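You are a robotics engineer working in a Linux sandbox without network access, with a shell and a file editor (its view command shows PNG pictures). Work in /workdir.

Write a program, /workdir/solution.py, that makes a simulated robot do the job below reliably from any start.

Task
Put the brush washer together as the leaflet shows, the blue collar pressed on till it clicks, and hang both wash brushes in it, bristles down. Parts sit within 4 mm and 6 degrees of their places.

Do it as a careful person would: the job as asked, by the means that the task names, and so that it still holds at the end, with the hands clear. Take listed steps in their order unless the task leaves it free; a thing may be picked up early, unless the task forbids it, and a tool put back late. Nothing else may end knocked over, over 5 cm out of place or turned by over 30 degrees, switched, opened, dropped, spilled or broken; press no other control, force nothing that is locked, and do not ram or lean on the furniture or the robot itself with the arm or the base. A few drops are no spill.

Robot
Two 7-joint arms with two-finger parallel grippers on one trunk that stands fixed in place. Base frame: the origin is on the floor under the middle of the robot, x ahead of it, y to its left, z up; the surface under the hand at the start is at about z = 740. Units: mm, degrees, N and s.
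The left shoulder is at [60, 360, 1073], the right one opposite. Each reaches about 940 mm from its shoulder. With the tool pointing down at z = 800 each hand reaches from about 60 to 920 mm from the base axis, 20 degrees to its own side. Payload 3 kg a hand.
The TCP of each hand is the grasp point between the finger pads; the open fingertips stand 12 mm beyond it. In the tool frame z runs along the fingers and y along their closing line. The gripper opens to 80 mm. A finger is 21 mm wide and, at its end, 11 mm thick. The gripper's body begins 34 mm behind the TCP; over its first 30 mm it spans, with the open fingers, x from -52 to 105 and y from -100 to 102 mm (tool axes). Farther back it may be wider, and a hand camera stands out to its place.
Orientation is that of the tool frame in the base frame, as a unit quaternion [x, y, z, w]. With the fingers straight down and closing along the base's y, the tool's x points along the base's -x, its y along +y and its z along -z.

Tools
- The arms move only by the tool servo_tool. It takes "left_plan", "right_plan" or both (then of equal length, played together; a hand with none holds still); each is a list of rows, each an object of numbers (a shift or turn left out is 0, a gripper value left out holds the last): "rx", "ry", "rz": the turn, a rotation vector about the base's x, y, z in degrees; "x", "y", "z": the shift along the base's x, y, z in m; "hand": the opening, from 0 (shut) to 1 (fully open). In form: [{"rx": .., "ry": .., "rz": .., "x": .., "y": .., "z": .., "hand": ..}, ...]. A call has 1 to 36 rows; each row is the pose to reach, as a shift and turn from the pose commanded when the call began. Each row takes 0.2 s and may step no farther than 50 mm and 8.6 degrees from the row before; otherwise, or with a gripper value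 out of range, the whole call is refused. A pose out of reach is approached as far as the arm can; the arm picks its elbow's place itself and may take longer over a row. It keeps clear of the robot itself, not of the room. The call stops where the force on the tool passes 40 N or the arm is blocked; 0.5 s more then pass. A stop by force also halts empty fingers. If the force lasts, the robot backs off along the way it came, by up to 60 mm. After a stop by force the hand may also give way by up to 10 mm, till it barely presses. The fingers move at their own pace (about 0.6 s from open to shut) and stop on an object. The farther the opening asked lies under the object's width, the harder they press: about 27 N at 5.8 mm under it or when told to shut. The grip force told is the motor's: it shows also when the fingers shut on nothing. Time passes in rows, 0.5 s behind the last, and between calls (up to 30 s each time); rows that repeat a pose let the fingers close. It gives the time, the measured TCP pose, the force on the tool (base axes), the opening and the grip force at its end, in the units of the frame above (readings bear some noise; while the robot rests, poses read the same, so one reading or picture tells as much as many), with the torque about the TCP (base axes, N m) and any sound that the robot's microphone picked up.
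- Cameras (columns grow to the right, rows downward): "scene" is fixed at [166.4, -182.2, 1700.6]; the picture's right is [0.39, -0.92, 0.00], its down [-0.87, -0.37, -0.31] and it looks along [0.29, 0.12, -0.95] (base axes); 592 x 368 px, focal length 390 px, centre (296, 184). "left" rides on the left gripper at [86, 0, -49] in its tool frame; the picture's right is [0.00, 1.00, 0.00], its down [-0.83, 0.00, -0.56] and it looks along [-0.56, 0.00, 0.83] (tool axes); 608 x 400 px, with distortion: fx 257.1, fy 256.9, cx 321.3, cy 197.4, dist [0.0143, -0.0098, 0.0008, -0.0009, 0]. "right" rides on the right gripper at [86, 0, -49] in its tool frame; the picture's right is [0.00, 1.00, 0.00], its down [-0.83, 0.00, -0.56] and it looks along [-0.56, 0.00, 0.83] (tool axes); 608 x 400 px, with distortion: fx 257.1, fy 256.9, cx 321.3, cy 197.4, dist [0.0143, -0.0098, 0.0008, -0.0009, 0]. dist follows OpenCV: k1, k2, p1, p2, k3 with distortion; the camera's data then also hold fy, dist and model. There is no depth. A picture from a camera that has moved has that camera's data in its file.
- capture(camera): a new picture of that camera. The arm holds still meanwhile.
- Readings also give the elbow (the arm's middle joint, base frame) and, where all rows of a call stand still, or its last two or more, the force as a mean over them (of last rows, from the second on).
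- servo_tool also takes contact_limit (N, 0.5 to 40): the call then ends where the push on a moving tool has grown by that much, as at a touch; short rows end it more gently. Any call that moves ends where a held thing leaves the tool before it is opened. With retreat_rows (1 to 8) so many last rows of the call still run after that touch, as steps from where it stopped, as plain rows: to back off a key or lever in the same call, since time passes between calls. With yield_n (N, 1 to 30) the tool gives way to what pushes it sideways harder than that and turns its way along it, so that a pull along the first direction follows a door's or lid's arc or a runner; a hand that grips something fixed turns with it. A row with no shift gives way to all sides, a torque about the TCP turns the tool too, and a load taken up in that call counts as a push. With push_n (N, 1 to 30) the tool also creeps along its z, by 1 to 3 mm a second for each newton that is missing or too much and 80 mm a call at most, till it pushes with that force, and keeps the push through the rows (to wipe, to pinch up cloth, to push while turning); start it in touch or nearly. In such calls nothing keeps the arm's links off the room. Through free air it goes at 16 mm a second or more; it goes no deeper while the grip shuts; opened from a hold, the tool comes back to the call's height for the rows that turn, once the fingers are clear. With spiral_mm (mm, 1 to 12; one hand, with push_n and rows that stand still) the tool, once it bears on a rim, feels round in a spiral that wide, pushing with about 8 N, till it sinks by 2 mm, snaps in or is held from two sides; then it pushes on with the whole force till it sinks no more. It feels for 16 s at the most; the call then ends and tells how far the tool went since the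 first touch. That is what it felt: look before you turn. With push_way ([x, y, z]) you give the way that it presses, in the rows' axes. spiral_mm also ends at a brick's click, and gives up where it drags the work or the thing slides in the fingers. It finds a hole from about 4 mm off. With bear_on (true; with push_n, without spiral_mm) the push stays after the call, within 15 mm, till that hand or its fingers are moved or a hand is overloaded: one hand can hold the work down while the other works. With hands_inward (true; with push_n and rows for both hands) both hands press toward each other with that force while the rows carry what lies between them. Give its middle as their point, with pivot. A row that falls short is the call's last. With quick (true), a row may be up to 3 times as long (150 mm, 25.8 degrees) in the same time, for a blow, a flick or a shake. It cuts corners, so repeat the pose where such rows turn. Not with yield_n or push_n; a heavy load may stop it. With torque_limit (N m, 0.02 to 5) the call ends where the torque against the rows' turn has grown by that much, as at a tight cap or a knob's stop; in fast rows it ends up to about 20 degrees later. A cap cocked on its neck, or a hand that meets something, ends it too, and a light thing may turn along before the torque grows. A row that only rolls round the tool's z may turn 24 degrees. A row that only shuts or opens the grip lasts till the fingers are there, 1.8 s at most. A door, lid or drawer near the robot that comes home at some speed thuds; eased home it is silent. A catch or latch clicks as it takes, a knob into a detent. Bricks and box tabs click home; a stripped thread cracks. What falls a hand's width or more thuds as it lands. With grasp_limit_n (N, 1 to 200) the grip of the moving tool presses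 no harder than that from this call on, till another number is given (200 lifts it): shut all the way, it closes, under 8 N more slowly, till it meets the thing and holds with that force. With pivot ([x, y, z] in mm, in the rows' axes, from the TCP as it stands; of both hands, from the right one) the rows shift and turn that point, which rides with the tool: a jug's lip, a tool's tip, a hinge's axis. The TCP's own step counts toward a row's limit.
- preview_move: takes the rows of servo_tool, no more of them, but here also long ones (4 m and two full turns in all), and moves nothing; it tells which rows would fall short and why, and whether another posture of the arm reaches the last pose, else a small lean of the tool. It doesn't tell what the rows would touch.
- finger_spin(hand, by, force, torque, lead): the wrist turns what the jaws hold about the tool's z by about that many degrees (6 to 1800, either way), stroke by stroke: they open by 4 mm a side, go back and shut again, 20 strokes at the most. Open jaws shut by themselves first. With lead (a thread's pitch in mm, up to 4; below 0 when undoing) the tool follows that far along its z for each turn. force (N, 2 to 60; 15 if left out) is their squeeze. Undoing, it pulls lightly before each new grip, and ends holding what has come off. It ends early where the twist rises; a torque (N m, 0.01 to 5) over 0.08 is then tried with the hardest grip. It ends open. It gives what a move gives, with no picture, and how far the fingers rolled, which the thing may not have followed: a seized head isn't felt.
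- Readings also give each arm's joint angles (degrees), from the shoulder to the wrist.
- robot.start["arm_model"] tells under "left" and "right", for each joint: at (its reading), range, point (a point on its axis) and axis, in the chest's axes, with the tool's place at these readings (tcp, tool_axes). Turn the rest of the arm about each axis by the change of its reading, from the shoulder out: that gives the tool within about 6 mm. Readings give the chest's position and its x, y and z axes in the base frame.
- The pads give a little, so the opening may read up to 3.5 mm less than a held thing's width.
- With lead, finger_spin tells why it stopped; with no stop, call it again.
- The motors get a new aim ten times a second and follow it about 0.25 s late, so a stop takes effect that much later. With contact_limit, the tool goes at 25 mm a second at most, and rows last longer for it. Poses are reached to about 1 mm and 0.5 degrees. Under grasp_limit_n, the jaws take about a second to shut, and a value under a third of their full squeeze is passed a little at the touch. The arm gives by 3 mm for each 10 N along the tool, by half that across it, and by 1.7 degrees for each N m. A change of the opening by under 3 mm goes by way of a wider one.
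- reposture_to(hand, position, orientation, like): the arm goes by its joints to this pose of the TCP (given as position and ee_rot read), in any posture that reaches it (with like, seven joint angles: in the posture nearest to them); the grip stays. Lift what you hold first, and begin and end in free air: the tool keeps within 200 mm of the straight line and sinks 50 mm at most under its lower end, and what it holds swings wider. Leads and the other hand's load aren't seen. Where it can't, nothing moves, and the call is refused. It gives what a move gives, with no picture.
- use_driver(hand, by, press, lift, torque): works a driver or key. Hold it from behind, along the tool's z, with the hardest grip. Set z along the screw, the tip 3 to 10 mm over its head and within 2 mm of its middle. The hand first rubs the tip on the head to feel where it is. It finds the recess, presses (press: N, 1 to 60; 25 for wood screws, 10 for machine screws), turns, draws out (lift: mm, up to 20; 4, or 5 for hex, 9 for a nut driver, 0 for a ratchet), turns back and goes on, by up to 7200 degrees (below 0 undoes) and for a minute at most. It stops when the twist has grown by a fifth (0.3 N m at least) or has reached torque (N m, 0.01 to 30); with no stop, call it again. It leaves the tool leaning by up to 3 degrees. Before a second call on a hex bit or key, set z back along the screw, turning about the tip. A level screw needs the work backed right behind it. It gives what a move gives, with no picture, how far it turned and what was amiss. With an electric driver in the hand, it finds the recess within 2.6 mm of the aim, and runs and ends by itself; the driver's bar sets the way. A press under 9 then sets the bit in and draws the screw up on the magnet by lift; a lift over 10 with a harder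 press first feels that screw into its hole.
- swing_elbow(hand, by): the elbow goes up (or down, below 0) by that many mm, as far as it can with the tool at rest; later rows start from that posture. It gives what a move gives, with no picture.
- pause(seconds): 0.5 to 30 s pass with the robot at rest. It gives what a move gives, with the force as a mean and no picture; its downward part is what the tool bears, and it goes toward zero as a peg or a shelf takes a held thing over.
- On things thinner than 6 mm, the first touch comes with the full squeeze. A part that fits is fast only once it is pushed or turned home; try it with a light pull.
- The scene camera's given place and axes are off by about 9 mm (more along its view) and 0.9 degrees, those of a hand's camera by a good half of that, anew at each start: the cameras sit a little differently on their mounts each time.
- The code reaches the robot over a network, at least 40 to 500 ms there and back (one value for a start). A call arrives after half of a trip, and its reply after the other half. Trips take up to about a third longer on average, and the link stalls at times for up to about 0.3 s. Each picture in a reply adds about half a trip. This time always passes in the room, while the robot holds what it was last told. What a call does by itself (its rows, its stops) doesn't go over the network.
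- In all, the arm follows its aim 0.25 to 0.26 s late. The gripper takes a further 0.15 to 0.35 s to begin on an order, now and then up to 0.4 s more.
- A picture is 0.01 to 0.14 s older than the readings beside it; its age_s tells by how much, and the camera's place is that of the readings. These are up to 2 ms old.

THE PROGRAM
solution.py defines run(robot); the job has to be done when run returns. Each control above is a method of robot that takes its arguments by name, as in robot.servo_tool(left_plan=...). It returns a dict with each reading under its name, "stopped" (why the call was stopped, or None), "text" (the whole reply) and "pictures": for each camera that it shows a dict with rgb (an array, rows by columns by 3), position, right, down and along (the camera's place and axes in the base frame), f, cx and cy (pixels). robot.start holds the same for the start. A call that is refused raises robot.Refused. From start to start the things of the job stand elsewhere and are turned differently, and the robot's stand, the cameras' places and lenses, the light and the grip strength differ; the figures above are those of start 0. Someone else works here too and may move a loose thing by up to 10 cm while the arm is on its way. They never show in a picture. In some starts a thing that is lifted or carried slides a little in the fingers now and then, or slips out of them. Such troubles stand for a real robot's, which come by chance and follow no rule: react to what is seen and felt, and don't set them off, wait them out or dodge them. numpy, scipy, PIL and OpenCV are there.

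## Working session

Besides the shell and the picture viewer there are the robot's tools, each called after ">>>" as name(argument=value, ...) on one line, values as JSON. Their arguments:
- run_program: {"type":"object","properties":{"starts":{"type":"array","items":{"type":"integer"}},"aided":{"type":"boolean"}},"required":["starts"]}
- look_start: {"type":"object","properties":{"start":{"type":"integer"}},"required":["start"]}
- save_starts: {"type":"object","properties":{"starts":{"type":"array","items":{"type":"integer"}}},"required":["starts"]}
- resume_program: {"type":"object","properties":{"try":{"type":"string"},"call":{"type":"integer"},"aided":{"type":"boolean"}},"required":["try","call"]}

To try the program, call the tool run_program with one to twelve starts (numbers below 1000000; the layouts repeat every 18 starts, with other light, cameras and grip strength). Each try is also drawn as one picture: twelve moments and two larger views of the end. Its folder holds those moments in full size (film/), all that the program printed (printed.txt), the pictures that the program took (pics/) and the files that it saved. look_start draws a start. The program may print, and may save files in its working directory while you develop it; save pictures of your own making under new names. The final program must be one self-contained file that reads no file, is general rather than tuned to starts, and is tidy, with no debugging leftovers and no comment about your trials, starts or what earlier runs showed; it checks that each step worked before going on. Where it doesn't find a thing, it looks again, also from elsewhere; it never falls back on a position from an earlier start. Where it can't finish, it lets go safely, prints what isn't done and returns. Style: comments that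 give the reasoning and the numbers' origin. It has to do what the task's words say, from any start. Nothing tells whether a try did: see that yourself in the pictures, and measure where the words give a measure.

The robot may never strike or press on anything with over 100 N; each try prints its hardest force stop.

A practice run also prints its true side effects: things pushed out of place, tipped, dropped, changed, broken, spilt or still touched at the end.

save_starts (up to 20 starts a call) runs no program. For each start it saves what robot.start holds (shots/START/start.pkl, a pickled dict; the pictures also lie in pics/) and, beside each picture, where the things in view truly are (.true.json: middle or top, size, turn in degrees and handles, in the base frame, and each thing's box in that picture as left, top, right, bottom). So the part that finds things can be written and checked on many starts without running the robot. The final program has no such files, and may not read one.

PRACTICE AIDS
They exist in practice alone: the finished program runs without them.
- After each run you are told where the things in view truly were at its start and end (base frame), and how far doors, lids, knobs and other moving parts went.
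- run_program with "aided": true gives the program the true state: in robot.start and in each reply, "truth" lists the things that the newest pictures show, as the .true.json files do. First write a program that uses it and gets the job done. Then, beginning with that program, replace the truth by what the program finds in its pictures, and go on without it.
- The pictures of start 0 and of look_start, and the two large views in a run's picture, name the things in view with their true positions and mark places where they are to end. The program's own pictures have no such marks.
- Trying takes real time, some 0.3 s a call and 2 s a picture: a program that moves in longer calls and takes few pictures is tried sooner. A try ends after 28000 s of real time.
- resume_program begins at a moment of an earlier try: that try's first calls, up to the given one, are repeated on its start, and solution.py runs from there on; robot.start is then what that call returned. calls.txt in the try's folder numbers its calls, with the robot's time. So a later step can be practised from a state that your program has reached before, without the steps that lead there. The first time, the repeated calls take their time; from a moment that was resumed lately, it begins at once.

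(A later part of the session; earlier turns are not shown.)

```bash
cd /workdir; cat src/c_fit.py src/d_find.py
```

```text
# ------------------------------------------------- fitting shapes to pictures

def nudged(T, step):
    """T shifted by step[:3] and turned by step[3:] about its own axes."""
    R = Rotation.from_matrix(T[:3, :3]) * Rotation.from_rotvec(step[3:], degrees=True)      # sheds rounding errors
    return pose(R.as_matrix(), apply(T, step[:3]))


def offset(A, B):
    """The step that nudges A onto B."""
    D = inv(A) @ B
    return np.r_[D[:3, 3], rotvec(D)]


class Unknown:
    """A pose to be fitted, with what is known of it beforehand: a guess and its spread."""

    def __init__(self, T, spread, axes=None):
        self.T = T
        self.expect(spread, axes)

    def expect(self, spread, axes=None):
        """Takes the present pose as the guess. The spread is along and round its own axes, or those given."""
        A = np.eye(4) if axes is None else inv(axes) @ self.T
        R, p = A[:3, :3], A[:3, 3]
        carry = np.block([[R, np.radians(np.cross(p, R.T).T)], [0 * R, R]]) / np.array(spread, float)[:, None]
        self.guess, self.weight = self.T, carry.T @ carry


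class Thing(Unknown):
    """A part, the board or the leaflet, posed in the base frame."""

    def __init__(self, name, T, spread=(20, 20, 20, 15, 15, 15), axes=None):
        self.name, self.solids = name, SHAPES[name]
        super().__init__(T, spread, axes)

    def expect(self, spread, axes=None):
        super().expect(spread, axes)
        if self.name == 'post':     # its faces mirror their surroundings, so pictures mislead about its roll
            self.weight[5, 5] += 1 / 0.2 ** 2

    @property
    def middle(self):
        return apply(self.T, MIDDLE[self.name])

    def edges(self, eye):
        """Points and tangents, in its own frame, of the edges that face the eye."""
        eye = apply(inv(self.T), eye)
        local, tangent, facing = (np.concatenate(a) for a in zip(*(solid.edges(eye) for solid in self.solids)))
        return local[facing], tangent[facing]


def hidden(P, eye, things):
    """Which points lie behind one of the things."""
    far, rays = np.linalg.norm(P - eye, axis=1), unit(P - eye)
    behind = np.zeros(len(P), bool)
    for thing in things:
        back = inv(thing.T)
        source, own = apply(back, eye), rays @ back[:3, :3].T
        near = np.flatnonzero(BOUNDS[thing.name].first_hit(source, own) < far)
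        for solid in thing.solids if len(near) else ():
            behind[near] |= solid.first_hit(source, own[near]) < far[near] - 2.5
    return behind


class View:
    """A hand camera's picture. Its true place is the stated one, corrected by the fitted error of the
    camera's mount and by this picture's own share of noise in the arm's readings."""

    def __init__(self, picture, hand, mount, tools, gaps):
        self.hand, self.mount, self.tools, self.gaps = hand, mount, tools, gaps
        self.stated = frame(picture['along'], picture['right'], picture['position'])
        self.noise = Unknown(np.eye(4), (0.4, 0.4, 0.4, 0.1, 0.1, 0.1))
        self.f = np.array([picture['f'], picture.get('fy', picture['f'])], float)
        self.centre = np.array([picture['cx'], picture['cy']], float)
        self.lens = np.array(picture.get('dist', np.zeros(5)), float)
        self.rgb = np.asarray(picture['rgb'], np.uint8)
        self.smooth = cv2.GaussianBlur(self.rgb.astype(np.float32), (0, 0), 0.7)
        self.size = np.array(self.rgb.shape[1::-1])
        self.open = np.ones(self.rgb.shape[:2], np.uint8)
        self.mask_hands()

    @property
    def T(self):
        return self.stated @ self.mount.T @ self.noise.T

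    def project(self, P):
        """The pixels of points, and the points in the camera's frame."""
        C = apply(inv(self.T), P)
        x, y = (C[:, :2] / np.maximum(C[:, 2:], 1e-3)).T
        k1, k2, p1, p2, k3 = self.lens
        r2 = np.minimum(x * x + y * y, 2.5)     # the lens formula folds back far outside the picture
        gain = 1 + r2 * (k1 + r2 * (k2 + r2 * k3))
        x, y = x * gain + 2 * p1 * x * y + p2 * (r2 + 2 * x * x), y * gain + p1 * (r2 + 2 * y * y) + 2 * p2 * x * y
        return np.column_stack([x, y]) * self.f + self.centre, C

    def mask_hands(self):
        """Marks where the hands hide the scene."""
        for hand, tool in self.tools.items():
            balls = hand_balls(self.gaps[hand])
            if hand == self.hand:
                balls = balls[balls[:, 0] < 30]
            pixels, C = self.project(apply(tool, balls[:, :3]))
            for (u, v), point, radius in zip(pixels, C, balls[:, 3]):
                if point[2] > radius + 15 and max(abs(u), abs(v)) < 2000:
                    reach = (radius + 1.5) * self.f[0] * norm(point) / point[2] ** 2 + 1
                    cv2.circle(self.open, (round(u), round(v)), round(reach), 0, -1)

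    def shows(self, pixels, C, margin=5):
        inside = (C[:, 2] > 25) & (pixels > margin).all(1) & (pixels < self.size - margin).all(1)
        u, v = np.clip(pixels, 0, self.size - 1).astype(int).T
        return inside & (self.open[v, u] > 0)

    def outline(self, thing, others):
        """The thing's edges in sight: points in its own frame, their pixels and the normals there."""
        T, eye = thing.T, self.T[:3, 3]
        local, tangent = thing.edges(eye)
        pixels, C = self.project(apply(T, local))
        keep = np.flatnonzero(self.shows(pixels, C))
        keep = keep[~hidden(apply(T, local[keep]), eye, [thing] + [o for o in others if o.name != thing.name])]
        along = unit(self.project(apply(T, local[keep] + 0.1 * tangent[keep]))[0] - pixels[keep])
        return local[keep], pixels[keep], along[:, ::-1] * (-1, 1)

    def sample(self, pixels, image=None):
        pixels = pixels.astype(np.float32)
        return cv2.remap(self.smooth if image is None else image, pixels[..., 0], pixels[..., 1], cv2.INTER_CUBIC,
                         borderMode=cv2.BORDER_REPLICATE)

    def find_edges(self, pixels, normals, reach):
        """For each pixel the best edge within reach across it: how far off it lies, and how sure it is (0 to 1)."""
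        s = np.arange(-np.ceil(reach) - 1, np.ceil(reach) + 1.1, 0.5)
        line = pixels[:, None] + s[:, None] * normals[:, None]
        aside = normals[:, None, ::-1] * (-1, 1)
        left, right = self.sample(line - aside), self.sample(line + aside)
        profile = (left + right + 2 * self.sample(line)) / 4
        slope = np.linalg.norm(profile[:, 2:] - profile[:, :-2], axis=2)
        crossing = np.linalg.norm(left - right, axis=2)[:, 2:-2] / 2       # an edge that runs another way
        s, before, at, after = s[2:-2], slope[:, :-2], slope[:, 1:-1], slope[:, 2:]
        peak = (at >= before) & (at > after) & (crossing < 0.6 * at + 1)
        best = (peak * np.sqrt(at) * np.exp(-0.5 * (s / reach) ** 2)).argmax(1)
        before, at, after, peak = (a[np.arange(len(best)), best] for a in (before, at, after, peak))
        # Grain and the wood's figure give slopes of up to about 4 grey levels a pixel.
        return (s[best] + 0.25 * (before - after) / np.minimum(before - 2 * at + after, -1e-3) * peak,
                peak * np.clip((at - 3) / 10, 0, 1))


def fit(things, views, others=(), reaches=(6, 4, 3, 2, 1.5), cameras=1):
    """Moves the things' poses till their edges lie on the pictures' edges; `others` only hide things.
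    The search narrows through `reaches`, in pixels. With `cameras` 1 each picture's noise is fitted too,
    with 2 also the cameras' mounts."""
    unknowns = list(things) + [view.noise for view in views] * (cameras > 0)
    unknowns += list(dict.fromkeys(view.mount for view in views)) * (cameras > 1)
    column = {unknown: slice(6 * i, 6 * i + 6) for i, unknown in enumerate(unknowns)}
    for reach in reaches:
        blocks, gaps, sure = [], [], []
        for view in views:
            for thing in things:
                local, pixels, normals = view.outline(thing, list(things) + list(others))
                if len(local) == 0:
                    continue
                gap, strength = view.find_edges(pixels, normals, reach)
                T = inv(view.T) @ thing.T
                C = apply(T, local)
                # How each gap changes as its point moves in the camera's frame.
                pull = np.column_stack([normals, -(normals * C[:, :2]).sum(1) / C[:, 2]]) * view.f[0] / C[:, 2:]
                J = np.zeros((len(local), 6 * len(unknowns)))
                own = pull @ T[:3, :3]
                J[:, column[thing]] = np.hstack([own, np.radians(np.cross(local, own))])
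                for camera in (view.noise, view.mount)[:cameras]:
                    J[:, column[camera]] = -np.hstack([pull, np.radians(np.cross(C, pull))])
                blocks.append(J), gaps.append(gap), sure.append(strength)
        if not blocks:
            return
        J, gaps, sure = np.vstack(blocks), np.concatenate(gaps), np.concatenate(sure)
        prior = block_diag(*(unknown.weight for unknown in unknowns))
        drift = np.concatenate([offset(unknown.guess, unknown.T) for unknown in unknowns])
        step = np.zeros(len(drift))
        for width in reach * np.array([1, 0.6, 0.4, 0.3]):
            # Neighbouring points share their errors, so each counts as if good to 1 pixel only.
            weight = sure / (1 + ((gaps - J @ step) / width) ** 2) ** 2
            information = (J.T * weight) @ J + prior
            step = np.linalg.solve(information, (J.T * weight) @ gaps - prior @ drift)
        for unknown in unknowns:
            unknown.T = nudged(unknown.T, step[column[unknown]])
    covariance = np.linalg.inv(information)
    for unknown in unknowns:
        unknown.doubt = covariance[column[unknown], column[unknown]]


def agreement(thing, views, others=()):
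    """The thing's edge points in sight, in its own frame, and how well the pictures bear out each (0 to 1)."""
    points, agree = [np.empty((0, 3))], [[]]
    for view in views:
        local, pixels, normals = view.outline(thing, others)
        if len(pixels):
            gap, strength = view.find_edges(pixels, normals, 2)
            points.append(local), agree.append(np.minimum(1, 2 * strength) * np.exp(-0.5 * (gap / 0.8) ** 2))
    return np.vstack(points), np.concatenate(agree)


def support(thing, views, others=()):
    """The share of the thing's edges in sight that the pictures bear out; a mere handful counts for less."""
    agree = agreement(thing, views, others)[1]
    return float(agree.sum() / (len(agree) + 8))


# ------------------------------------------------------------ finding a thing

# Hue and least saturation of the painted parts. The wood is duller than the yellow brush in any light.
PAINT = {'collar': (215, 0.45), 'hanger': (3, 0.4), 'yellow': (49, 0.58), 'green': (135, 0.35)}

# How each thing may lie, likeliest first: its turn about its x and y axes, and the bearings worth trying.
ROUND, ANY = [0], np.arange(0, 360, 10)
LIES = {
    'board': [(0, 0, np.arange(-15, 15.1, 1.5))],
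    'leaflet': [(0, 0, np.arange(-24, 24.1, 1.5))],
    'pot': [(0, 0, np.arange(0, 360, 6))],
    'sieve': [(0, 0, ROUND), (0, 16, ANY[::3]), (0, 36, ANY[::2]), (0, 115, ANY)],
    'collar': [(0, 0, ROUND), (0, 12, ANY[::3]), (180, 0, ROUND), (0, 28, ANY[::3]), (180, 20, ANY[::3])],
    'post': [(0, 90, np.arange(0, 180, 3)), (0, 83, np.arange(0, 360, 3))],
    'hanger': [(0, 0, ANY), (0, 10, ANY), (0, -10, ANY), (20, 0, ANY), (-20, 0, ANY), (90, 0, ANY), (-90, 0, ANY),
               (180, 9, ANY)],
    'yellow': [(0, 90, np.arange(0, 360, 3))],
    'green': [(0, 90, np.arange(0, 360, 3))],
}


def paint(view, name):
    """How much each pixel has the part's colour, from 0 to 1."""
    hue, saturation, value = cv2.split(cv2.cvtColor(view.smooth / 255, cv2.COLOR_RGB2HSV))
    off = np.abs((hue - PAINT[name][0] + 180) % 360 - 180)
    wide = 12 if name in ('yellow', 'hanger') else 30       # the brown ferrules lie between these two
    return (np.clip((wide - off) / 5 + 1, 0, 1) * np.clip((saturation - PAINT[name][1]) / 0.12 + 0.5, 0, 1)
            * np.clip(value / 0.05 - 1, 0, 1))


def painted_points(name):
    """Points well inside the painted bulk of a part."""
    if name == 'collar':
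        return np.array(circle(0, 0, 9, 39, 16))
    if name == 'hanger':
        return np.array([(x, y, 6) for x in (-85, -64, -58, -30, -20, -10, 0) for y in (-5, 5)] + [(0, 0, 19)] * 2, float)
    return np.outer(np.arange(66, 175, 8), Z)


def colouring(thing, views, others):
    """How much of the part's colour the pictures show where it should be."""
    if thing.name not in PAINT:
        return 1.0
    P, seen = apply(thing.T, painted_points(thing.name)), []
    for view in views:
        pixels, C = view.project(P)
        keep = view.shows(pixels, C) & ~hidden(P, view.T[:3, 3], [o for o in others if o.name != thing.name])
        if keep.any():
            seen += list(view.sample(pixels[keep][None], paint(view, thing.name))[0])
    return float(np.sum(seen) / (len(seen) + 1))


def belief(thing, views, others):
    """How well edges and colour bear out a pose. True poses score about 0.6 or more, false ones under 0.4."""
    if thing.name == 'post':        # any straight rim resembles its sides, so it has to show its ends too
        local, agree = agreement(thing, views, others)
        ends = agree[at_post_end(local)]
        return float(agree.sum() / (len(agree) + 8) * min(1.0, (ends.sum() + 1) / (len(ends) + 2) / 0.4))
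    return support(thing, views, others) * min(1.0, colouring(thing, views, others) / 0.5)


def at_post_end(local):
    return np.abs(local[:, 2] - POST_LENGTH / 2) > POST_LENGTH / 2 - 1


class Chart:
    """The pictures laid out as maps of level planes. What truly lies in a plane falls on the same spot of its
    map from every camera. A map has 8 layers for edges of 8 directions, and one for the part's colour."""

    CELL = 2.5

    def __init__(self, name, views, known, area):
        self.views, self.maps = views, {}
        # The maps reach beyond the area as far as the thing may stick out of it.
        self.border = int(np.linalg.norm(SKIN[name] - MIDDLE[name], axis=1).max() / self.CELL) + 4
        self.corner = np.array(area[0], float)
        self.size = tuple(((area[1] - self.corner) / self.CELL).astype(int))
        self.colours = [paint(view, name) if name in PAINT else np.ones(view.open.shape, np.float32) for view in views]
        self.free = [view.open.copy() for view in views]
        for view, free in zip(views, self.free):
            for thing in known:
                pixels, C = view.project(apply(thing.T, SKIN[thing.name]))
                if thing.name not in (name, 'board') and (C[:, 2] > 25).sum() > 2:
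                    cv2.fillConvexPoly(free, cv2.convexHull(pixels[C[:, 2] > 25].round().astype(np.int32)), 0)
                elif (thing.name, name) == ('board', 'post'):       # its rim would outshine the grey post
                    rim = np.vstack([Line(BOARD_RIM - depth * Z, step=2).points for depth in (0, 5, BOARD_THICK)])
                    pixels, C = view.project(apply(thing.T, rim))
                    for u, v in pixels[view.shows(pixels, C, 0)]:
                        cv2.circle(free, (round(u), round(v)), 2, 0, -1)

    def level(self, z):
        z = 3 * round(z / 3)
        if z not in self.maps:
            size = tuple(n + 2 * self.border for n in self.size)
            grid = (np.indices(size).reshape(2, -1).T - self.border) * self.CELL + self.corner
            P = np.column_stack([grid, np.full(len(grid), z)])
            total, weights = np.zeros((9, *size), np.float32), np.full(size, 0.05, np.float32)
            for view, free, colour in zip(self.views, self.free, self.colours):
                pixels, C = view.project(P)
                # A view counts by its pixels to the mm, which fall off with distance and slant.
                sharp = view.f[0] * abs(view.T[2, 3] - z) / (C * C).sum(1) * (C[:, 2] > 0.55 * np.linalg.norm(C, axis=1))
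                u, v = pixels.T.reshape(2, *size).astype(np.float32)
                weight = cv2.erode(cv2.remap(free, u, v, cv2.INTER_NEAREST), None) * np.minimum(
                    sharp, 0.6).reshape(size).astype(np.float32)
                image = cv2.remap(view.smooth, u, v, cv2.INTER_LINEAR)
                dx, dy = cv2.Sobel(image, -1, 0, 1) / 4, cv2.Sobel(image, -1, 1, 0) / 4
                # Doubled angles, as an edge and its reverse are the same edge.
                cos2, sin2 = (dx * dx - dy * dy).sum(2), 2 * (dx * dy).sum(2)
                power = np.hypot(cos2, sin2) + 1e-6
                strength = 1 - np.exp(-np.sqrt(power) / 30)
                for k in range(8):
                    match = np.maximum(0, -(cos2 * math.cos(k * np.pi / 4) + sin2 * math.sin(k * np.pi / 4)) / power)
                    total[k] += weight * strength * match ** 2
                total[8] += weight * cv2.remap(colour, u, v, cv2.INTER_LINEAR)
                weights += weight
            total /= weights
            # Hatching of all directions at once, as in print or clutter, is no sign of any one edge.
            total[:8] -= 0.5 * total[:8].mean(0)
            self.maps[z] = total
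        return self.maps[z]

    def mean(self, points, layers):
        """The mean of the maps under these points, for each place that their origin could have."""
        total = np.zeros(self.size, np.float32)
        for point, layer in zip(points, layers):
            i, j = np.round(point[:2] / self.CELL).astype(int) + self.border
            total += self.level(point[2])[layer, i:i + self.size[0], j:j + self.size[1]]
        return total / len(points)

    def scan(self, name, lie, floors, count):
        """The likeliest poses of a thing that lies in this way on one of the floors."""
        found = []
        for floor in floors:
            T = turn(Y, lie[1]) @ turn(X, lie[0])
            middle = apply(T, MIDDLE[name])
            low = 0 if name in ('board', 'leaflet') else apply(T, SKIN[name])[:, 2].min()
            thing = Thing(name, shift(-middle[0], -middle[1], floor - low) @ T)
            local, tangent = thing.edges(4000 * Z)
            P, along = apply(thing.T, local), tangent @ T[:3, :3].T
            keep = np.flatnonzero(~hidden(P, 4000 * Z, [thing]) & (np.abs(along[:, 2]) < 0.9) & (P[:, 2] < floor + 100))
            groups = [keep[np.linspace(0, len(keep) - 1, min(len(keep), 70)).astype(int)]]
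            if name == 'post':
                groups.append(keep[at_post_end(local[keep])])
            for yaw in lie[2]:
                spin, score = turn(Z, yaw), 1.0
                layers = np.round((np.degrees(np.arctan2(along[:, 1], along[:, 0])) + yaw) / 22.5).astype(int) % 8
                for group in groups:
                    score = score * np.maximum(0, self.mean(apply(spin, P[group]), layers[group]))
                if name in PAINT:
                    inside = apply(spin @ thing.T, painted_points(name))
                    score *= self.mean(inside, [8] * len(inside))
                for _ in range(3):
                    i, j = np.unravel_index(score.argmax(), self.size)
                    place = np.array([i, j]) * self.CELL + self.corner
                    found.append((score[i, j], place, yaw, shift(*place, 0) @ spin @ thing.T))
                    score[max(i - 8, 0):i + 9, max(j - 8, 0):j + 9] = 0
        best = []
        for score, place, yaw, T in sorted(found, key=lambda row: -row[0]):
            if score > 0.003 and all(norm(place - p) > 15 or abs((yaw - a + 180) % 360 - 180) > 35 for p, a, _ in best):
                best.append((place, yaw, T))
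                if len(best) == count:
                    break
        return [T for _, _, T in best]


def lying(name, T):
    """A thing that rests about so: it may be elsewhere on the bench, but hardly higher, and only small things tip."""
    rise, tip = (2, 0.05) if name in ('board', 'leaflet', 'pot') else (5, 8)
    if name == 'post' and abs(T[2, 2]) < 0.9:       # on one of its faces
        T = frame(T[:3, 2], Z, T[:3, 3])
    return Thing(name, T, (12, 12, rise, tip, tip, 10), shift(apply(T, MIDDLE[name])))


def refine(thing, views, others, reaches=(6, 4, 3, 2, 1.5, 1.5)):
    """Fits one thing with the cameras held fast, and tells how well it is borne out."""
    fit([thing], views, others, reaches, cameras=0)
    return belief(thing, views, others)


def polish(thing, views, others, trials, enough):
    """Fits a thing, and unless it is then well borne out, fits it again from each trial pose and keeps the best."""
    score = refine(thing, views, others)
    for trial in trials:
        if score > enough:
            break
        before, thing.T = thing.T, trial
        borne = refine(thing, views, others, (8, 6, 4, 3, 2, 1.5))
        thing.T, score = (thing.T, borne) if borne > score + 0.01 else (before, score)
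    return score


def jostled(thing, axes, steps):
    """The thing's pose shifted and turned by each of the steps, either way, in the frame `axes`."""
    return [nudged(axes, sign * np.array(step, float)) @ inv(axes) @ thing.T for step in steps for sign in (1, -1)]


def find(name, views, known, area, floors, enough=0.62, count=3):
    """The best pose for a thing in an area (its least and greatest x and y), and how well it is borne out."""
    chart, best, score = Chart(name, views[-6:], known, area), None, 0.0
    if name in PAINT:       # only where its colour is strongest is worth a close search
        colour = cv2.GaussianBlur(chart.level(floors[0] + 12)[8], (0, 0), 8)
        spots = (np.argwhere(colour >= 0.7 * colour.max()) - chart.border) * chart.CELL + chart.corner
        if colour.max() < 0.02:
            return None, 0.0
        chart = Chart(name, views[-6:], known, (spots.min(0) - 35, spots.max(0) + 35))
    for lie in LIES[name]:
        for T in chart.scan(name, lie, floors, count):
            thing = lying(name, T)
            borne = refine(thing, views, known)
            if borne > score:
                best, score = thing, borne
        if best and name in ORDER:
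            best = lying(name, best.T)
            trials = jostled(best, shift(best.middle), [(0, 0, 0, 7, 0, 0), (0, 0, 0, 0, 7, 0), (*(5 * best.T[:3, 2]), 0, 0, 0)])
            score = polish(best, views, known, [lying(name, T).T for T in trials], 0.72)
        if score > enough:
            break
    return best, score


def calibrate(pot, board, views):
    """Fits the cameras' mounts, with pot and board as the target. Returns how well the worst view bears the pot out."""
    for view in views:
        # The stated place may be too far off for the fit to catch, so the pot is first sought in each view alone.
        seen, _ = find('pot', [view], [], (pot.middle[:2] - 45, pot.middle[:2] + 45), [board.T[2, 3]], count=2)
        if seen is not None and angle(seen.T[:3, 0], pot.T[:3, 0]) < 10:
            view.noise.T = inv(view.stated @ view.mount.T) @ pot.T @ inv(seen.T) @ view.T
    fit([pot], views, reaches=(3, 3, 2), cameras=2)
    fit([board], views, [pot], reaches=(16, 10, 6, 4), cameras=0)
    fit([pot, board], views, reaches=(4, 3, 2, 1.5, 1.5), cameras=2)
    return min(support(pot, [view]) for view in views if len(view.outline(pot, [])[0]) > 60)
```

```bash
cd /workdir; cat src/e_chain.py src/f_room.py
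```

```text
# ------------------------------------------------------------------ the arms

DOWN = frame(-Z, -X)        # fingers straight down, camera toward the robot
MOUNT = frame((-0.5623, 0, 0.8269), Y, (86, 0, -48.7))      # the hand camera in the tool frame, as stated


def hand_balls(gap):
    """The hand as balls (x, y, z, radius) in the tool frame, from the stated sizes and its pictures."""
    balls = []
    for side in (1, -1):
        for z, out, thick, wide in ((9, 3, 3, 7.5), (3, 3, 3, 7.5), (-4, 3, 3, 7.5), (9, 9, 3, 7.5), (3, 9.5, 3, 7.5),
                                    (-4, 10, 3, 7.5), (-11, 10, 4, 6.5), (-19, 15, 5, 5.5), (-28, 20, 6, 4.5)):
            balls += [(x, side * (gap / 2 + out), z, thick) for x in (-wide, 0, wide)]
        balls += [(x, side * (gap / 2 + out), 11, 1) for x in (-9.5, 9.5) for out in (1, 10)]      # the tip's corners
    # Its body is a block 64 wide and 204 long that begins 34 behind the TCP; small balls fill out its edges.
    # It is taken 5 mm larger, as a slight turn of the hand moves its ends a good deal.
    balls += [(0, y, z, 35) for y in np.linspace(-72, 72, 7) for z in (-65, -97)]
    balls += [(x, y, -42, 13) for x in (-24, 24) for y in np.linspace(-95, 95, 15)]
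    balls += [(x, y, z, 14) for y in (-95, 95) for x, z in [(-8, -42), (8, -42)] + list(
        itertools.product((-24, 24), (-42, -56, -70, -86, -102, -118)))]
    balls += [(x, y, z, 5) for x in (-47, -36) for y in (-11, 0, 11) for z in (-41, -55, -68)]     # the box at its back
    balls += [(abs(y) / 5 - 44, y, z, 11) for y in (-78, -56, -34, 34, 56, 78) for z in (-45, -64)]     # and its flanks
    balls += [(89, y, -53, 17) for y in (-4, 4)] + [(x, 0, -52 - 0.47 * (95 - x), 8) for x in (35, 50, 65)]  # the camera
    balls += [(0, 0, -135, 48), (45, -45, -132, 28), (45, 45, -132, 28), (0, 0, -195, 55), (0, 0, -250, 55)]
    return np.array(balls, float)


class Chain:
    """One arm's joints, from robot.start['arm_model']."""

    EASY = np.array([5, -10, 0, 130, 0, 60, -45.0])         # a posture with the elbow up, as the arms start
    SPAN = np.array([70, 90, 45, 90, 130, 130, 350.0])      # how readily each joint may leave it

    def __init__(self, model, chest, side):
        self.side = side        # 1 for the left arm, -1 for its mirror image on the right
        self.zero = np.array(model['at'], float)
        self.low, self.high = np.array(model['range'], float).T
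        self.points = apply(chest, model['point'])
        self.axes = unit(np.array(model['axis']) @ chest[:3, :3].T)
        x, _, z = np.array(model['tool_axes'], float)
        self.tool = chest @ frame(z, x, model['tcp'])

    def forward(self, q):
        """For rows of joint angles: the tool's poses, and the joints' places and axes."""
        q = np.radians(np.atleast_2d(q) - self.zero)
        T, places, axes = np.tile(np.eye(4), (len(q), 1, 1)), [], []
        for i in range(7):
            places.append(T[:, :3, :3] @ self.points[i] + T[:, :3, 3])
            axes.append(T[:, :3, :3] @ self.axes[i])
            K = np.cross(np.eye(3), self.axes[i])
            R = np.eye(3) + np.sin(q[:, i, None, None]) * K + (1 - np.cos(q[:, i, None, None])) * (K @ K)
            joint = np.tile(np.eye(4), (len(q), 1, 1))
            joint[:, :3, :3], joint[:, :3, 3] = R, self.points[i] - R @ self.points[i]
            T = T @ joint
        return T @ self.tool, np.stack(places, 1), np.stack(axes, 1)

    def balls(self, q):
        """The arm's links between shoulder and wrist as balls, for each row of joint angles."""
        tools, at, axes = self.forward(q)
        bend = at[:, 3] + 82 * unit(np.cross(axes[:, 3], axes[:, 4])) * np.sign(
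            ((at[:, 4] - at[:, 3]) * np.cross(axes[:, 3], axes[:, 4])).sum(1, keepdims=True))
        balls = [(at[:, 1] + s * (at[:, 2] - at[:, 1]), r) for s, r in ((0, 100), (0.35, 80), (0.7, 80))] + [(at[:, 3], 100)]
        balls += [(bend + s * (at[:, 4] - bend), 72) for s in (0.25, 0.45, 0.65, 0.85, 1)]
        # The forearm passes beside the wrist, and reaches 135 mm out along its cross axis.
        forearm, aside = unit(bend - at[:, 5]), self.side * unit(np.cross(tools[:, :3, 2], at[:, 6] - at[:, 5]))
        balls += [(at[:, 5] + back * forearm + out * aside, r) for back, out, r in (
            (0, 82, 74), (60, 85, 58), (120, 72, 52), (180, 45, 58))]
        return np.stack([np.column_stack([centre, np.full(len(at), r)]) for centre, r in balls], 1)

    def strain(self, q):
        """How awkward postures are, and its slope: far from the easy one, or near a joint's end."""
        under, over = np.maximum(self.low + 30 - q, 0) / 18, np.maximum(q - self.high + 30, 0) / 18
        away = (q - self.EASY) / self.SPAN
        return (away ** 2 + under ** 2 + over ** 2).sum(-1), 2 * away / self.SPAN + (over - under) / 9

    def solve(self, goals, seeds, relax=True):
        """Joint angles for each goal pose, starting from its seed, and their cost (inf if out of reach)."""
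        goals, q = np.asarray(goals), np.array(seeds, float)
        for step in range(60 if relax else 12):
            T, at, axes = self.forward(q)
            # Turns are weighed by a lever of 300 mm so that they compare with shifts.
            J = np.concatenate([np.cross(axes, T[:, None, :3, 3] - at) / 300, axes], 2).transpose(0, 2, 1)
            miss = np.hstack([(goals[:, :3, 3] - T[:, :3, 3]) / 300, Rotation.from_matrix(
                goals[:, :3, :3] @ T[:, :3, :3].transpose(0, 2, 1)).as_rotvec()])
            JJ = J @ J.transpose(0, 2, 1)
            back = J.transpose(0, 2, 1) @ np.linalg.inv(JJ + 1e-3 * np.eye(6))
            dq = np.degrees(back @ miss[..., None])[..., 0]
            if relax and step < 52:
                dq -= 150 * ((np.eye(7) - back @ J) @ self.strain(q)[1][..., None])[..., 0]
            dq /= np.maximum(1, np.abs(dq).max(1, keepdims=True) / 20)
            q = np.clip(q + dq, self.low + 6, self.high - 6)
        # Near a singular posture small corrections of the tool would take large joint moves.
        cost = self.strain(q)[0] + (0.15 / np.sqrt(np.linalg.eigvalsh(JJ)[:, 0] + 1e-9)) ** 2
        return q, np.where(np.linalg.norm(miss, axis=1) < 0.004, cost, np.inf)

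    def postures(self, goals, near=None):
        """The best posture for each goal and its cost; one far from `near` costs a little more."""
        seeds = [self.EASY + (0, 0, 0, 0, a, 0, b) for a in (-50, 50) for b in (-110, 0, 110)]
        seeds += [] if near is None else [near]
        q, cost = self.solve(np.repeat(goals, len(seeds), 0), np.tile(seeds, (len(goals), 1)))
        if near is not None:
            cost += np.linalg.norm(q - near, axis=1) / 400
        q, cost = q.reshape(len(goals), -1, 7), cost.reshape(len(goals), -1)
        return q[np.arange(len(goals)), cost.argmin(1)], cost.min(1)


def between(A, B, share):
    """The pose so far along the straight way from A to B."""
    R = Rotation.from_rotvec(share * rotvec(B @ inv(A)), degrees=True).as_matrix() @ A[:3, :3]
    return pose(R, A[:3, 3] + share * (B[:3, 3] - A[:3, 3]))


def apart(A, B):
    return norm(A[:3, 3] - B[:3, 3]), norm(rotvec(A @ inv(B)))


def paced(way, step, swing=7.5):
    """Poses along a way, at most `step` mm and `swing` degrees apart, easing in and out."""
    lengths = [max(d / step, a / swing, 1e-6) for d, a in (apart(A, B) for A, B in zip(way, way[1:]))]
    marks = np.r_[0, np.cumsum(lengths)]
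    count = int(np.ceil(marks[-1])) + (2 if marks[-1] > 0.3 else 0)
    speed = np.minimum(1, np.minimum(np.arange(count) + 1, count - np.arange(count)) / 3 + 0.17)
    index = np.interp(np.cumsum(speed) / speed.sum() * marks[-1], marks, np.arange(len(way)))
    return [between(way[min(int(i), len(way) - 2)], way[min(int(i), len(way) - 2) + 1], i - min(int(i), len(way) - 2))
            for i in index]


# ------------------------------------------------------------------ the room

TABLE = 740.0       # stated with the task
APART = 60.0        # the robot halts an arm whose hand comes within about 50 mm of the other one

# What is fixed to the board, and what stands round the bench, in the board's frame.
FIXTURES = [Box(lo, hi, step=1000) for lo, hi in (
    ((-165, -240, -BOARD_THICK), (165, 240, 0)),
    ((95, -38, 0), (125, -30, 8)), ((95, 40, 0), (125, 48, 8)),                 # the post's rests
    *(((x - 4, y - 10, 0), (x + 4, y + 10, 14)) for x in (-11.5, -113.5) for y in (-131, -196)),    # the brushes'
    ((300, -2000, 520), (2000, 2000, 2000)),        # a shelf
    ((530, -2000, 0), (2000, 2000, 2000)),          # the wall behind
    ((-2000, 680, 0), (2000, 2000, 2000)))]         # the wall on the left
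SHEET = Box((0, -212, 0), (150, 212, 308), step=1000)       # the leaflet with its prop, in a frame that leans with it


_DBG = False # DEV
class Setback(Exception):
    """Something did not go as expected; the step has to be begun anew."""


class NoWay(Setback):
    """An arm cannot get where it should."""


class Room:
    """Where the things are believed to be."""

    def __init__(self):
        self.things = {}
        self.doubted = set()        # things that have to be sought anew
        self.latched = False        # whether the collar's catch holds

    def listen(self, reply):
        """The collar snaps as its catch takes, and pops as it lets go."""
        if reply.get('heard'): print('      heard', reply['heard']) # DEV
        for sound in re.findall('snap|pop', str(reply.get('heard'))):
            self.latched = sound == 'snap'
        return reply

    def parts(self, but=()):
        return [thing for name, thing in self.things.items() if name not in ('board', 'leaflet', *but)]

    def clearance(self, balls, skip=()):
        """The narrowest gap between each set of balls and the room, up to 60 mm, leaving out the things named."""
        P, radius = balls[..., :3].reshape(-1, 3), balls[..., 3].ravel()
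        gap = np.minimum(60, P[:, 2] - radius - TABLE)
        obstacles = [(thing.T, BOUNDS[thing.name], thing.solids) for thing in self.parts(skip)]
        if 'board' in self.things:
            obstacles += [(self.things['board'].T, box, [box]) for box in FIXTURES]
        if 'leaflet' in self.things:
            obstacles.append((self.things['leaflet'].T @ turn(Y, 30), SHEET, [SHEET]))
        for T, bounds, solids in obstacles:
            local = apply(inv(T), P)
            near = np.flatnonzero(np.maximum(bounds.lo - local, local - bounds.hi).max(1) - radius < gap)
            for solid in solids if len(near) else ():
                gap[near] = np.minimum(gap[near], solid.distance(local[near]) - radius[near])
        return gap.reshape(balls.shape[:-1]).min(-1)


def carried(balls, poses):
    """The balls as they lie in each of the poses."""
    poses = np.asarray(poses)
    P = balls[:, :3] @ poses[:, :3, :3].transpose(0, 2, 1) + poses[:, None, :3, 3]
    return np.concatenate([P, np.broadcast_to(balls[:, 3:], (*P.shape[:2], 1))], 2)


def part_balls(name, T):
    return np.column_stack([apply(T, SKIN[name]), np.ones(len(SKIN[name]))])


def part_clearance(sets, thing):
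    """The narrowest gap between each set of balls and one thing."""
    P = apply(inv(thing.T), sets[..., :3].reshape(-1, 3))
    gaps = BOUNDS[thing.name].distance(P)
    near = gaps < sets[..., 3].ravel() + 10
    gaps[near] = np.minimum.reduce([solid.distance(P[near]) for solid in thing.solids])
    return (gaps.reshape(sets.shape[:-1]) - sets[..., 3]).min(-1)


def spacing(sets, balls):
    """The narrowest gap between each set of balls and one other set."""
    gaps = cdist(sets[..., :3].reshape(-1, 3), balls[:, :3]) - balls[:, 3]
    return (gaps.min(1).reshape(sets.shape[:-1]) - sets[..., 3]).min(-1)


# ------------------------------------------------------------ moving one arm

class Arm:
    def __init__(self, robot, hand, room):
        self.robot, self.hand, self.room = robot, hand, room
        chest = pose(np.array(robot.start['chest axes']).T, robot.start['chest position'])
        self.side = 1 if hand == 'left' else -1
        self.chain = Chain(robot.start['arm_model'][hand], chest, self.side)
        self.mount = Unknown(np.eye(4), (5, 5, 5, 0.7, 0.7, 0.7))       # the stated doubt of the camera's place
        self.rest = shift((320, 440, 1090) if hand == 'left' else (290, -560, 1090)) @ DOWN     # high, beside the board
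        self.other = None
        # The part in the fingers: its name, its pose in the tool frame and its thickness there.
        self.load, self.hold, self.width = None, None, None
        self.read(robot.start)

    def read(self, reply):
        def value(key):
            return np.array(reply[f'{self.hand}_{key}'], float)

        self.T = pose(Rotation.from_quat(value('ee_rot')).as_matrix(), value('position'))
        self.q, self.gap = value('joint angles'), float(value('finger_gap'))
        self.force = value('mean force' if f'{self.hand}_mean force' in reply else 'force') # DEV
        self.torque = value('torque') # DEV
        self.squeeze, self.reply = float(value('grasp_force')), self.room.listen(reply)

    def play(self, poses, opening=None, **options):
        """Moves the tool through the poses and tells why it stopped, if it did."""
        poses, start, stopped = list(poses), self.T, None
        while poses and not stopped:
            rows = []
            # A row's turn is a rotation vector, so one call must stay short of half a turn.
            while poses and len(rows) < 36 and apart(poses[0], start)[1] < 165:
                last = poses.pop(0)
                step = np.r_[(last[:3, 3] - start[:3, 3]) / 1000, rotvec(last @ inv(start))]
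                rows.append(dict(zip(('x', 'y', 'z', 'rx', 'ry', 'rz'), step.tolist())))
                if opening is not None:
                    rows[-1]['hand'] = opening / 80
            self.read(self.robot.servo_tool(**{f'{self.hand}_plan': rows}, **options))
            start, stopped = last, self.reply['stopped'] or 'leant on' in self.reply['text'] and 'the arm was blocked'
            self.check_load()
        return stopped

    def check_load(self):
        if self.load and THINNEST < self.gap < self.width - 5:      # the fingers may still be closing
            stopped = self.reply['stopped']
            self.read(dict(self.robot.pause(seconds=1), stopped=stopped))
        if self.load and self.gap < THINNEST:
            print('      lost:', self.reply['stopped'], self.gap, self.T[:3, 3], _extra(self)) # DEV
            name, self.load = self.load, None
            self.room.things[name].T = self.T @ self.hold       # where it was last, to be sought from
            self.room.doubted.add(name)
            raise Setback(f'the {name} has slipped out of the fingers')

    def line(self, T, step=25, **options):
        """Goes straight to a pose. Two rows at rest let the arm catch up with its aim."""
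        for _ in range(2):
            stopped = self.play(paced([self.T, T], step) + [T, T], **options)
            if stopped or max(apart(self.T, T)) < 4:
                return stopped
            print('      short', apart(self.T, T), _extra(self)) # DEV
        raise Setback(f'the {self.hand} arm fell short')

    def press(self, force, travel):
        """Pushes down with up to this force, a mm a row. The arm itself gives by up to 0.3 mm a newton."""
        self.play([shift(0, 0, -far) @ self.T for far in range(1, round(travel + 0.3 * force) + 4)], contact_limit=force)

    def grip(self, opening):
        self.play([self.T] * 4, opening)

    def look(self):
        arms = (self, self.other)
        picture = self.room.listen(self.robot.capture(camera=self.hand))['pictures'][self.hand]
        return View(picture, self.hand, self.mount, {a.hand: a.T for a in arms}, {a.hand: a.gap for a in arms})

    def tool_balls(self):
        balls = hand_balls(self.gap)
        return np.vstack([balls, part_balls(self.load, self.hold)]) if self.load else balls

    def body(self, q):
        """The hand with its load, and the links, as balls for each posture."""
        return carried(self.tool_balls(), self.chain.forward(q)[0]), self.chain.balls(q)

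    def clearance(self, q):
        """For each posture the narrowest gap to the room, to the other arm and to this arm's own foot."""
        hand, links = self.body(q)
        body, other = np.hstack([hand, links]), np.hstack(self.other.body(self.other.q))[0]
        feet = np.array([(60, y, z, 105.0) for y in (-360, 360) for z in (780, 880, 980)])
        return np.minimum.reduce([self.room.clearance(body, skip=[self.load]), spacing(hand, feet),
                                  spacing(body, other) - (APART - 22)])

    def route(self, goal):
        """Postures that lead to the goal in the clear, or None. Tries the joints' straight way, then
        ways by higher or nearer stops, shortest first."""
        seeds = np.linspace(self.q, goal, 3)
        tools = self.chain.forward(seeds)[0]
        tools[1, :3, 3] = (tools[0, :3, 3] + tools[2, :3, 3]) / 2
        lifts = [(0, 0, 50), (0, 0, 120), (0, 120 * self.side, 100), (0, 0, 220), (-90, 0, 60), (-90, 0, 170), (70, 0, 150),
                 (0, 250 * self.side, 180)]
        stops, cost = self.chain.solve([shift(lift) @ T for T in tools for lift in lifts],
                                       np.repeat(seeds, len(lifts), 0), relax=False)
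        stops = np.vstack([self.q, goal, self.chain.postures([self.rest])[0], stops])
        room_left = self.clearance(stops)
        first, middle, last = ([i for i in range(3 + k * len(lifts), 3 + (k + 1) * len(lifts))
                                if np.isfinite(cost[i - 3]) and room_left[i] > 15] for k in range(3))
        ways = [[]] + [[a] for a in [2] + first + middle + last] + [[a, b] for a in first for b in last]
        ways += [[a, m, b] for a in first[:3] for m in middle + [2] for b in last[:3]]

        def span(a, b):     # the joints near the shoulder move the hand the most
            return norm((stops[a] - stops[b]) * (3, 3, 2, 2, 1, 1, 1))

        @functools.cache
        def leg(a, b):
            q = np.linspace(stops[a], stops[b], 3 + int(span(a, b) / 7))
            # 25 mm is kept on the way, but where an end is tighter the margin may grow from there.
            far = cdist(self.chain.forward(q)[0][:, :3, 3], tools[::2, :3, 3])
            return q if (self.clearance(q) > np.minimum(25, (room_left[:2] - 3 + 0.1 * far).min(1))).all() else None

        ways = [list(zip([0, *way], [*way, 1])) for way in ways]
        for way in sorted(ways, key=lambda way: sum(span(*ends) for ends in way)):
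            if all(leg(*ends) is not None for ends in way):
                return np.vstack([leg(*ends) for ends in way])
        return None

    def repose(self, q, T):
        """Goes to the pose T by the joints, into the posture q."""
        try:
            self.read(self.robot.reposture_to(hand=self.hand, position=T[:3, 3].tolist(), like=q.tolist(),
                                              orientation=Rotation.from_matrix(T[:3, :3]).as_quat().tolist()))
        except self.robot.Refused:
            return
        self.check_load()

    def follow(self, way, T, opening=None):
        """Leads the tool where these postures would, ending in the pose T, and tells whether it got there."""
        poses = [self.T, *self.chain.forward(way[1:-1])[0], T]
        stopped = self.play(paced(poses, 32 if self.load else 45) + [T], opening)
        if np.abs(self.q - way[-1]).max() > 25 or stopped: print('      follow', self.hand, self.q.round(), way[-1].round(), apart(self.T, T), stopped) # DEV
        if stopped and re.search('force|blocked', stopped):
            raise Setback(f'the {self.hand} arm met something on its way')
        # The robot picks its own posture, which may drift off the planned one and toward a joint's end.
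        strayed = np.abs(self.q - way[-1]).max() > 25 or max(apart(self.T, T)) > 6
        if strayed and self.clearance(np.linspace(self.q, way[-1], 12)).min() > 15:
            self.repose(way[-1], T)
        return max(apart(self.T, T)) < 8

    def rate(self, ways):
        """For each way (poses to go through in straight lines) the posture to begin in, and the worst cost on it."""
        first, cost = self.chain.postures(ways[:, 0], self.q)
        q = first
        for k in range(ways.shape[1]):
            if k:
                before, (q, strain) = q, self.chain.solve(ways[:, k], q, relax=False)
                cost = np.maximum(cost, np.where(np.abs(q - before).max(1) < 60, strain, np.inf))
            cost[self.room.clearance(self.chain.balls(q), skip=[self.load]) < 12] = np.inf
        return first, cost

    def go(self, goals, cost=0.0, margin=20, opening=None):
        """Travels to the best of the poses that can be reached in the clear, and tells which that was.
        A goal may also be a way to be taken next; the arm then goes to its first pose."""
        ways = np.array(goals).reshape(len(goals), -1, 4, 4)
        cost = np.zeros(len(ways)) + cost
        cost[self.room.clearance(carried(self.tool_balls(), ways[:, 0]), skip=[self.load]) < margin] = np.inf
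        order = np.argsort(cost)[:np.isfinite(cost).sum()]
        for batch in (order[i:i + 30] for i in range(0, len(order), 30)):
            q, strain = self.rate(ways[batch])
            total = np.where(self.clearance(q) < margin, np.inf, cost[batch] + strain)
            if _DBG: print('go batch', self.hand, len(order), np.isfinite(strain).sum(), np.isfinite(total).sum()) # DEV
            for i in np.argsort(total)[:min(4, np.isfinite(total).sum())]:
                way = self.route(q[i])
                if _DBG: print('go', self.hand, batch[i], '%.1f' % total[i], q[i], 'route' if way is not None else None, self.clearance(np.array([self.q, q[i]]))) # DEV
                if way is not None and self.follow(way, ways[batch[i], 0], opening):
                    return batch[i]
        raise NoWay(f'the {self.hand} arm has no clear way')

    def park(self):
        if apart(self.T, self.rest)[0] > 20:
            self.go([self.rest])


def viewpoint(target, toward, dip, distance, roll=0):
    """The tool's pose for its camera to look at a point, along the bearing `toward` and down by `dip`."""
    sight = heading(toward) * np.cos(np.radians(dip)) - Z * np.sin(np.radians(dip))
    return frame(sight, heading(toward + 90), target - distance * sight) @ turn(Z, roll) @ inv(MOUNT)
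```

```bash
cd /workdir; cat src/g_plan.py
```

```text
# ------------------------------------------------- choosing grips and places

# depth: how far a part goes down from first meeting the washer; press: the force (N) that seats it, if its
# own weight doesn't; fall: how far it may be left to slide down by itself where the hand doesn't fit lower.
Handling = namedtuple('Handling', 'depth press fall')
HANDLING = {'sieve': Handling(POT_RIM - POT_FLOOR, 0, 14), 'collar': Handling(8, 28, 0),
            'post': Handling(SOCKET_TOP - SOCKET_FLOOR, 12, 0), 'hanger': Handling(CAP_DEPTH, 12, 0),
            'yellow': Handling(SHOULDER, 0, 8), 'green': Handling(SHOULDER, 0, 8)}
LEEWAY = 1.5        # the least gap that is planned for: the arm lands within about 1 mm
END_FOR_END = shift(0, 0, POST_LENGTH) @ turn(Y, 180)

# tool: the tool's pose in the part's frame; width: the part's thickness there; flaw: how far it is from the ideal.
Grip = namedtuple('Grip', 'tool width flaw')


def opening_for(width):
    """The fingers' gap to come at a part: 8 mm to spare on either side."""
    return min(80.0, width + 16 + 5 * (width > 50))


def grips(name):
    """The ways to hold a part. The fingers close across its axis, at the height z, and `lean` off that axis;
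    on a lying part they are drawn `back` to keep their tips off the bench."""
    if name == 'sieve':     # by the knob
        rows = [(spin, lean, 77, 0, 12.6, abs(lean) / 20)
                for spin in range(0, 360, 30) for lean in (0, 20, -20, 45, -45, 60, -60)]
    elif name == 'collar':  # by the neck, the tips just over the flange
        rows = [(spin, lean, 25 + abs(lean) / 6, 0, 59, abs(lean) / 4) for spin in range(0, 360, 20) for lean in (0, 12, -12)]
    elif name == 'hanger':  # by the cap, so that the push goes straight down the post
        rows = [(spin, lean, z, back, 18.4, abs(lean) / 20 + (z - 25) / 2 + back / 3 + 0.3 * (spin % 180 > 0))
                for spin in (0, 90, 180, 270) for lean in (0, 15, -15, 30, -30, 75, -75) for z in (25, 27, 29)
                for back in ((0, 4) if abs(lean) > 45 else (0,))]
    else:
        # These lie flat and must end upright. Gripped at a slant, the hand points downward at both ends of the trip.
        # A brush is best held by its thick part; the lower holds only serve to shift it.
        holds = ([(z, 10, (z - 86) / 50) for z in (86, 100, 112, 120)] if name == 'post' else
                 [(121, 14, 0), (126, 14, 0.1), (111, 14, 1), (177, 6.6, 4), (82, 8.6, 2), (38, 7.8, 4)])
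        rows = [(spin + roll, side * lean, z, back, width, flaw + abs(lean - 57) / 14 + abs(roll) / 5 + back / 4)
                for spin in (0, 90, 180, 270) for roll in ((0,) if name == 'post' else (0, 10, -10))
                for side in (1, -1) for lean in (50, 57, 61, 66, 75, 85, 105) for z, width, flaw in holds
                for back in (3.5, 5, 7, 9, 11, 12.5)]
    return [Grip(turn(Z, spin) @ shift(np.sign(lean) * back, 0, z) @ turn(Y, lean) @ DOWN, width, flaw)
            for spin, lean, z, back, width, flaw in rows]


def squared(hold):
    """A part's pose in the tool frame as the pads force it: its axis midway between them, its sides flat on them."""
    T = frame(hold[:3, 2] * (1, 0, 1), Y, hold[:3, 3] * (1, 0, 1))
    return T @ turn(Z, 90 * round(bearing((inv(T) @ hold)[:3, 0]) / 90))


def seat(name, things, like):
    """Where a part belongs in the washer. Of the turns that its symmetry allows, the one nearest to `like` is taken."""
    pot = things['pot'].T
    if name in ('sieve', 'collar'):
        return frame(Z, like[:3, 0], apply(pot, (0, 0, POT_FLOOR if name == 'sieve' else COLLAR_SEAT)))
    if name == 'post':
        return pot @ shift(SOCKET_X, 0, SOCKET_FLOOR) @ turn(Z, 90 * round(bearing((inv(pot) @ like)[:3, 0]) / 90))
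    if name == 'hanger':
        post = things['post'].T
        return post @ turn(Z, 90 * round(bearing((inv(post) @ pot)[:3, 0]) / 90)) @ shift(0, 0, POST_LENGTH - CAP_DEPTH)
    return frame(Z, like[:3, 0], apply(things['hanger'].T, (HOLE_X[name], 0, BAR_THICK)) - SHOULDER * Z)


def seats(name, things):
    step = {'hanger': 360, 'post': 90, 'sieve': 30, 'collar': 30}.get(name, 20)
    return np.array([seat(name, things, things['pot'].T @ turn(Z, spin)) for spin in range(0, 360, step)])


def withdrawn(tools, far):
    """The tools drawn back along their fingers."""
    return tools @ shift(0, 0, -far)


def landings(room, name, hold, width, places, depth, fall):
    """For a part held so: the tool's way from above each place down into it and out again, and a cost for how
    tight that is (inf if the hand doesn't fit)."""
    balls = hand_balls(min(80, width + 12))
    ways, cost = np.tile(np.eye(4), (len(places), 3, 1, 1)), np.full(len(places), np.inf)
    for short in np.unique([0, fall / 2, fall]):
        tools = shift(0, 0, short) @ places @ inv(hold)
        gap = np.minimum.reduce([room.clearance(carried(balls, poses), skip=[name])
                                 for poses in (shift(0, 0, depth / 2) @ tools, tools, withdrawn(tools, 45))])
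        new = np.where(gap > LEEWAY, 4 / np.maximum(gap, 1) + short / 4, np.inf)
        better = new < cost
        ways[better] = np.stack([shift(0, 0, depth + 40 - short) @ tools, tools, withdrawn(tools, 45)], 1)[better]
        cost[better] = new[better]
    return ways, cost


def stand_offs(room, name, tool, width):
    """The distances from which the open hand can come straight at a grip."""
    far = np.array([0, 15, 32, 50, 70, 95, 125, 160])
    gap = room.clearance(carried(hand_balls(opening_for(width)), [withdrawn(tool, d) for d in far]), skip=[name])
    return list(far[(np.minimum.accumulate(gap) > LEEWAY) & (gap > 13) & (far >= 50)])


def open_grips(room, thing, shunned=()):
    """The grips that the hand has room for on a part as it lies, best first: (cost, the part's pose, grip).
    The post may be taken by either end, hence its pose."""
    name, options = thing.name, []
    for lie in [thing.T] + [thing.T @ END_FOR_END] * (name == 'post'):
        downward = [grip for grip in grips(name) if (lie @ grip.tool)[2, 2] < -0.5]
        for width in {grip.width for grip in downward}:
            some = [grip for grip in downward if grip.width == width]
            tools = lie @ np.array([grip.tool for grip in some])
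            gap = room.clearance(carried(hand_balls(opening_for(width)), tools), skip=[name])
            # Only the pads may touch the part itself.
            gap[part_clearance(carried(hand_balls(width + 5), tools), Thing(name, lie)) < 0.8] = 0
            options += [(grip.flaw + 3 / room_left + 2 * sum(max(apart(tool, T)) < 8 for _, T in shunned), lie, grip)
                        for grip, tool, room_left in zip(some, tools, gap) if room_left > LEEWAY]
    # Grips that differ only by a few mm are alike to the arm, so just the best of each kind is kept.
    kinds, tools = [], np.empty((0, 4, 4))
    for option in sorted(options, key=lambda option: option[0]):
        tool = option[1] @ option[2].tool
        if len(kinds) < 48 and (np.abs(tools - tool)[:, :3] > (0.1, 0.1, 0.1, 8)).any((1, 2)).all():
            lifted = carried(hand_balls(option[2].width), [shift(0, 0, up) @ tool for up in range(0, 61, 12)])
            if room.clearance(lifted, skip=[name]).min() > LEEWAY and stand_offs(room, name, tool, option[2].width):
                kinds, tools = kinds + [option], np.concatenate([tools, [tool]])
    return kinds


def plan_pick(room, arms, thing, places, depth, fall, shunned=()):
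    """The best arm and grip to take a part to one of the places: (cost, arm, the part's pose, grip), or None."""
    kinds, best = open_grips(room, thing, shunned), None
    landed = {}
    for arm in arms if kinds else ():
        tools = np.array([lie @ grip.tool for _, lie, grip in kinds])
        q, cost = arm.rate(np.stack([withdrawn(tools, 70), tools, shift(0, 0, 60) @ tools], 1))
        cost += np.array([kind[0] for kind in kinds]) + sum(who is arm for who, _ in shunned)
        resting = np.hstack(arm.other.body(arm.other.chain.postures([arm.other.rest], arm.other.q)[0]))[0]
        cost[spacing(np.hstack(arm.body(q)), resting) < APART] = np.inf
        tried = 0
        for i in np.argsort(cost)[:np.isfinite(cost).sum()]:
            if best and (cost[i] >= best[0] or tried > 3):
                break
            _, lie, grip = kinds[i]
            if i not in landed:
                landed[i] = landings(room, thing.name, inv(grip.tool), grip.width, places, depth, fall)
            ways, tight = landed[i]
            fits = np.isfinite(tight)
            if fits.any():
                tried += 1
                total = cost[i] + (tight[fits] + arm.rate(ways[fits])[1]).min()
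                if total < (best[0] if best else np.inf):
                    best = total, arm, lie, grip
    if best: print('   plan', thing.name, best[1].hand, 'cost %.1f' % best[0], 'grip at', best[3].tool[:3, 3], 'along', best[3].tool[:3, 2], 'x', best[3].tool[:3, 0]) # DEV
    return best


def free_spots(room, thing, tool=None):
    """Poses in which a part could be laid down on the board, where there is the most room round it."""
    name, board = thing.name, room.things['board'].T
    others = np.vstack([apply(other.T, SKIN[other.name]) for other in room.parts([name])])
    spots = apply(board, [(x, y, 0) for x in range(-90, 91, 30) for y in range(-180, 181, 30)])
    spots = spots[np.argsort(-np.minimum(cdist(spots[:, :2], others[:, :2]).min(1), 170) + np.abs(spots[:, 1]) / 20)]
    if name in ('sieve', 'collar', 'hanger'):
        attitudes = [np.eye(4)] + [turn(X, 90), turn(X, -90)] * (name == 'hanger')
    else:       # level, with the side up that the hand is on
        up = Z if abs(thing.T[2, 2]) < 0.5 or tool is None else -tool[:3, 2]
        attitudes = [turn(Y, -90) @ turn(Z, -90 * round(bearing(up @ thing.T[:3, :3]) / 90) if name == 'post'
                                         else -bearing(up @ thing.T[:3, :3]))]
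    poses = []
    for attitude in attitudes:
        middle, low = apply(attitude, MIDDLE[name]), apply(attitude, SKIN[name])[:, 2].min()
        laid = np.array([shift(spot) @ turn(Z, yaw) @ shift(-middle[0], -middle[1], -low) @ attitude
                         for spot in spots[:30] for yaw in range(0, 360, 45)])
        # Lifted off the board, it must have room to the sides as well.
        raised = carried(part_balls(name, np.eye(4)), shift(0, 0, 14) @ laid)
        poses += list(laid[room.clearance(raised, skip=[name]) > 12][:16])
    return np.array(poses)


def watch_poses(target, points, blockers, across):
    """Poses from which a camera sees the points round a target, and their costs. A good one is near, not blocked
    by any of the balls, and looks square to `across`, the way in which the part may slide in the fingers."""
    poses, costs = [], []
    for toward in range(-180, 180, 15):
        for dip in (22, 33, 45):
            for distance in (210, 250, 300, 370):
                eye = (viewpoint(target, toward, dip, distance) @ MOUNT)[:3, 3]
                rays = unit(points - eye)
                along = np.clip((blockers[:, :3] - eye) @ rays.T, 0, np.linalg.norm(points - eye, axis=1))
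                off = np.linalg.norm(eye + along[..., None] * rays - blockers[:, None, :3], axis=2) - blockers[:, 3:]
                cost = (8 * (off.min(0) < 1).mean() + 3 * (heading(toward) @ across) ** 2
                        + (distance - 210) / 70 + (dip - 22) / 25)
                for roll in (0, 40, -40):
                    poses.append(viewpoint(target, toward, dip, distance, roll))
                    costs.append(cost + abs(roll) / 80)
    return poses, np.array(costs)
```

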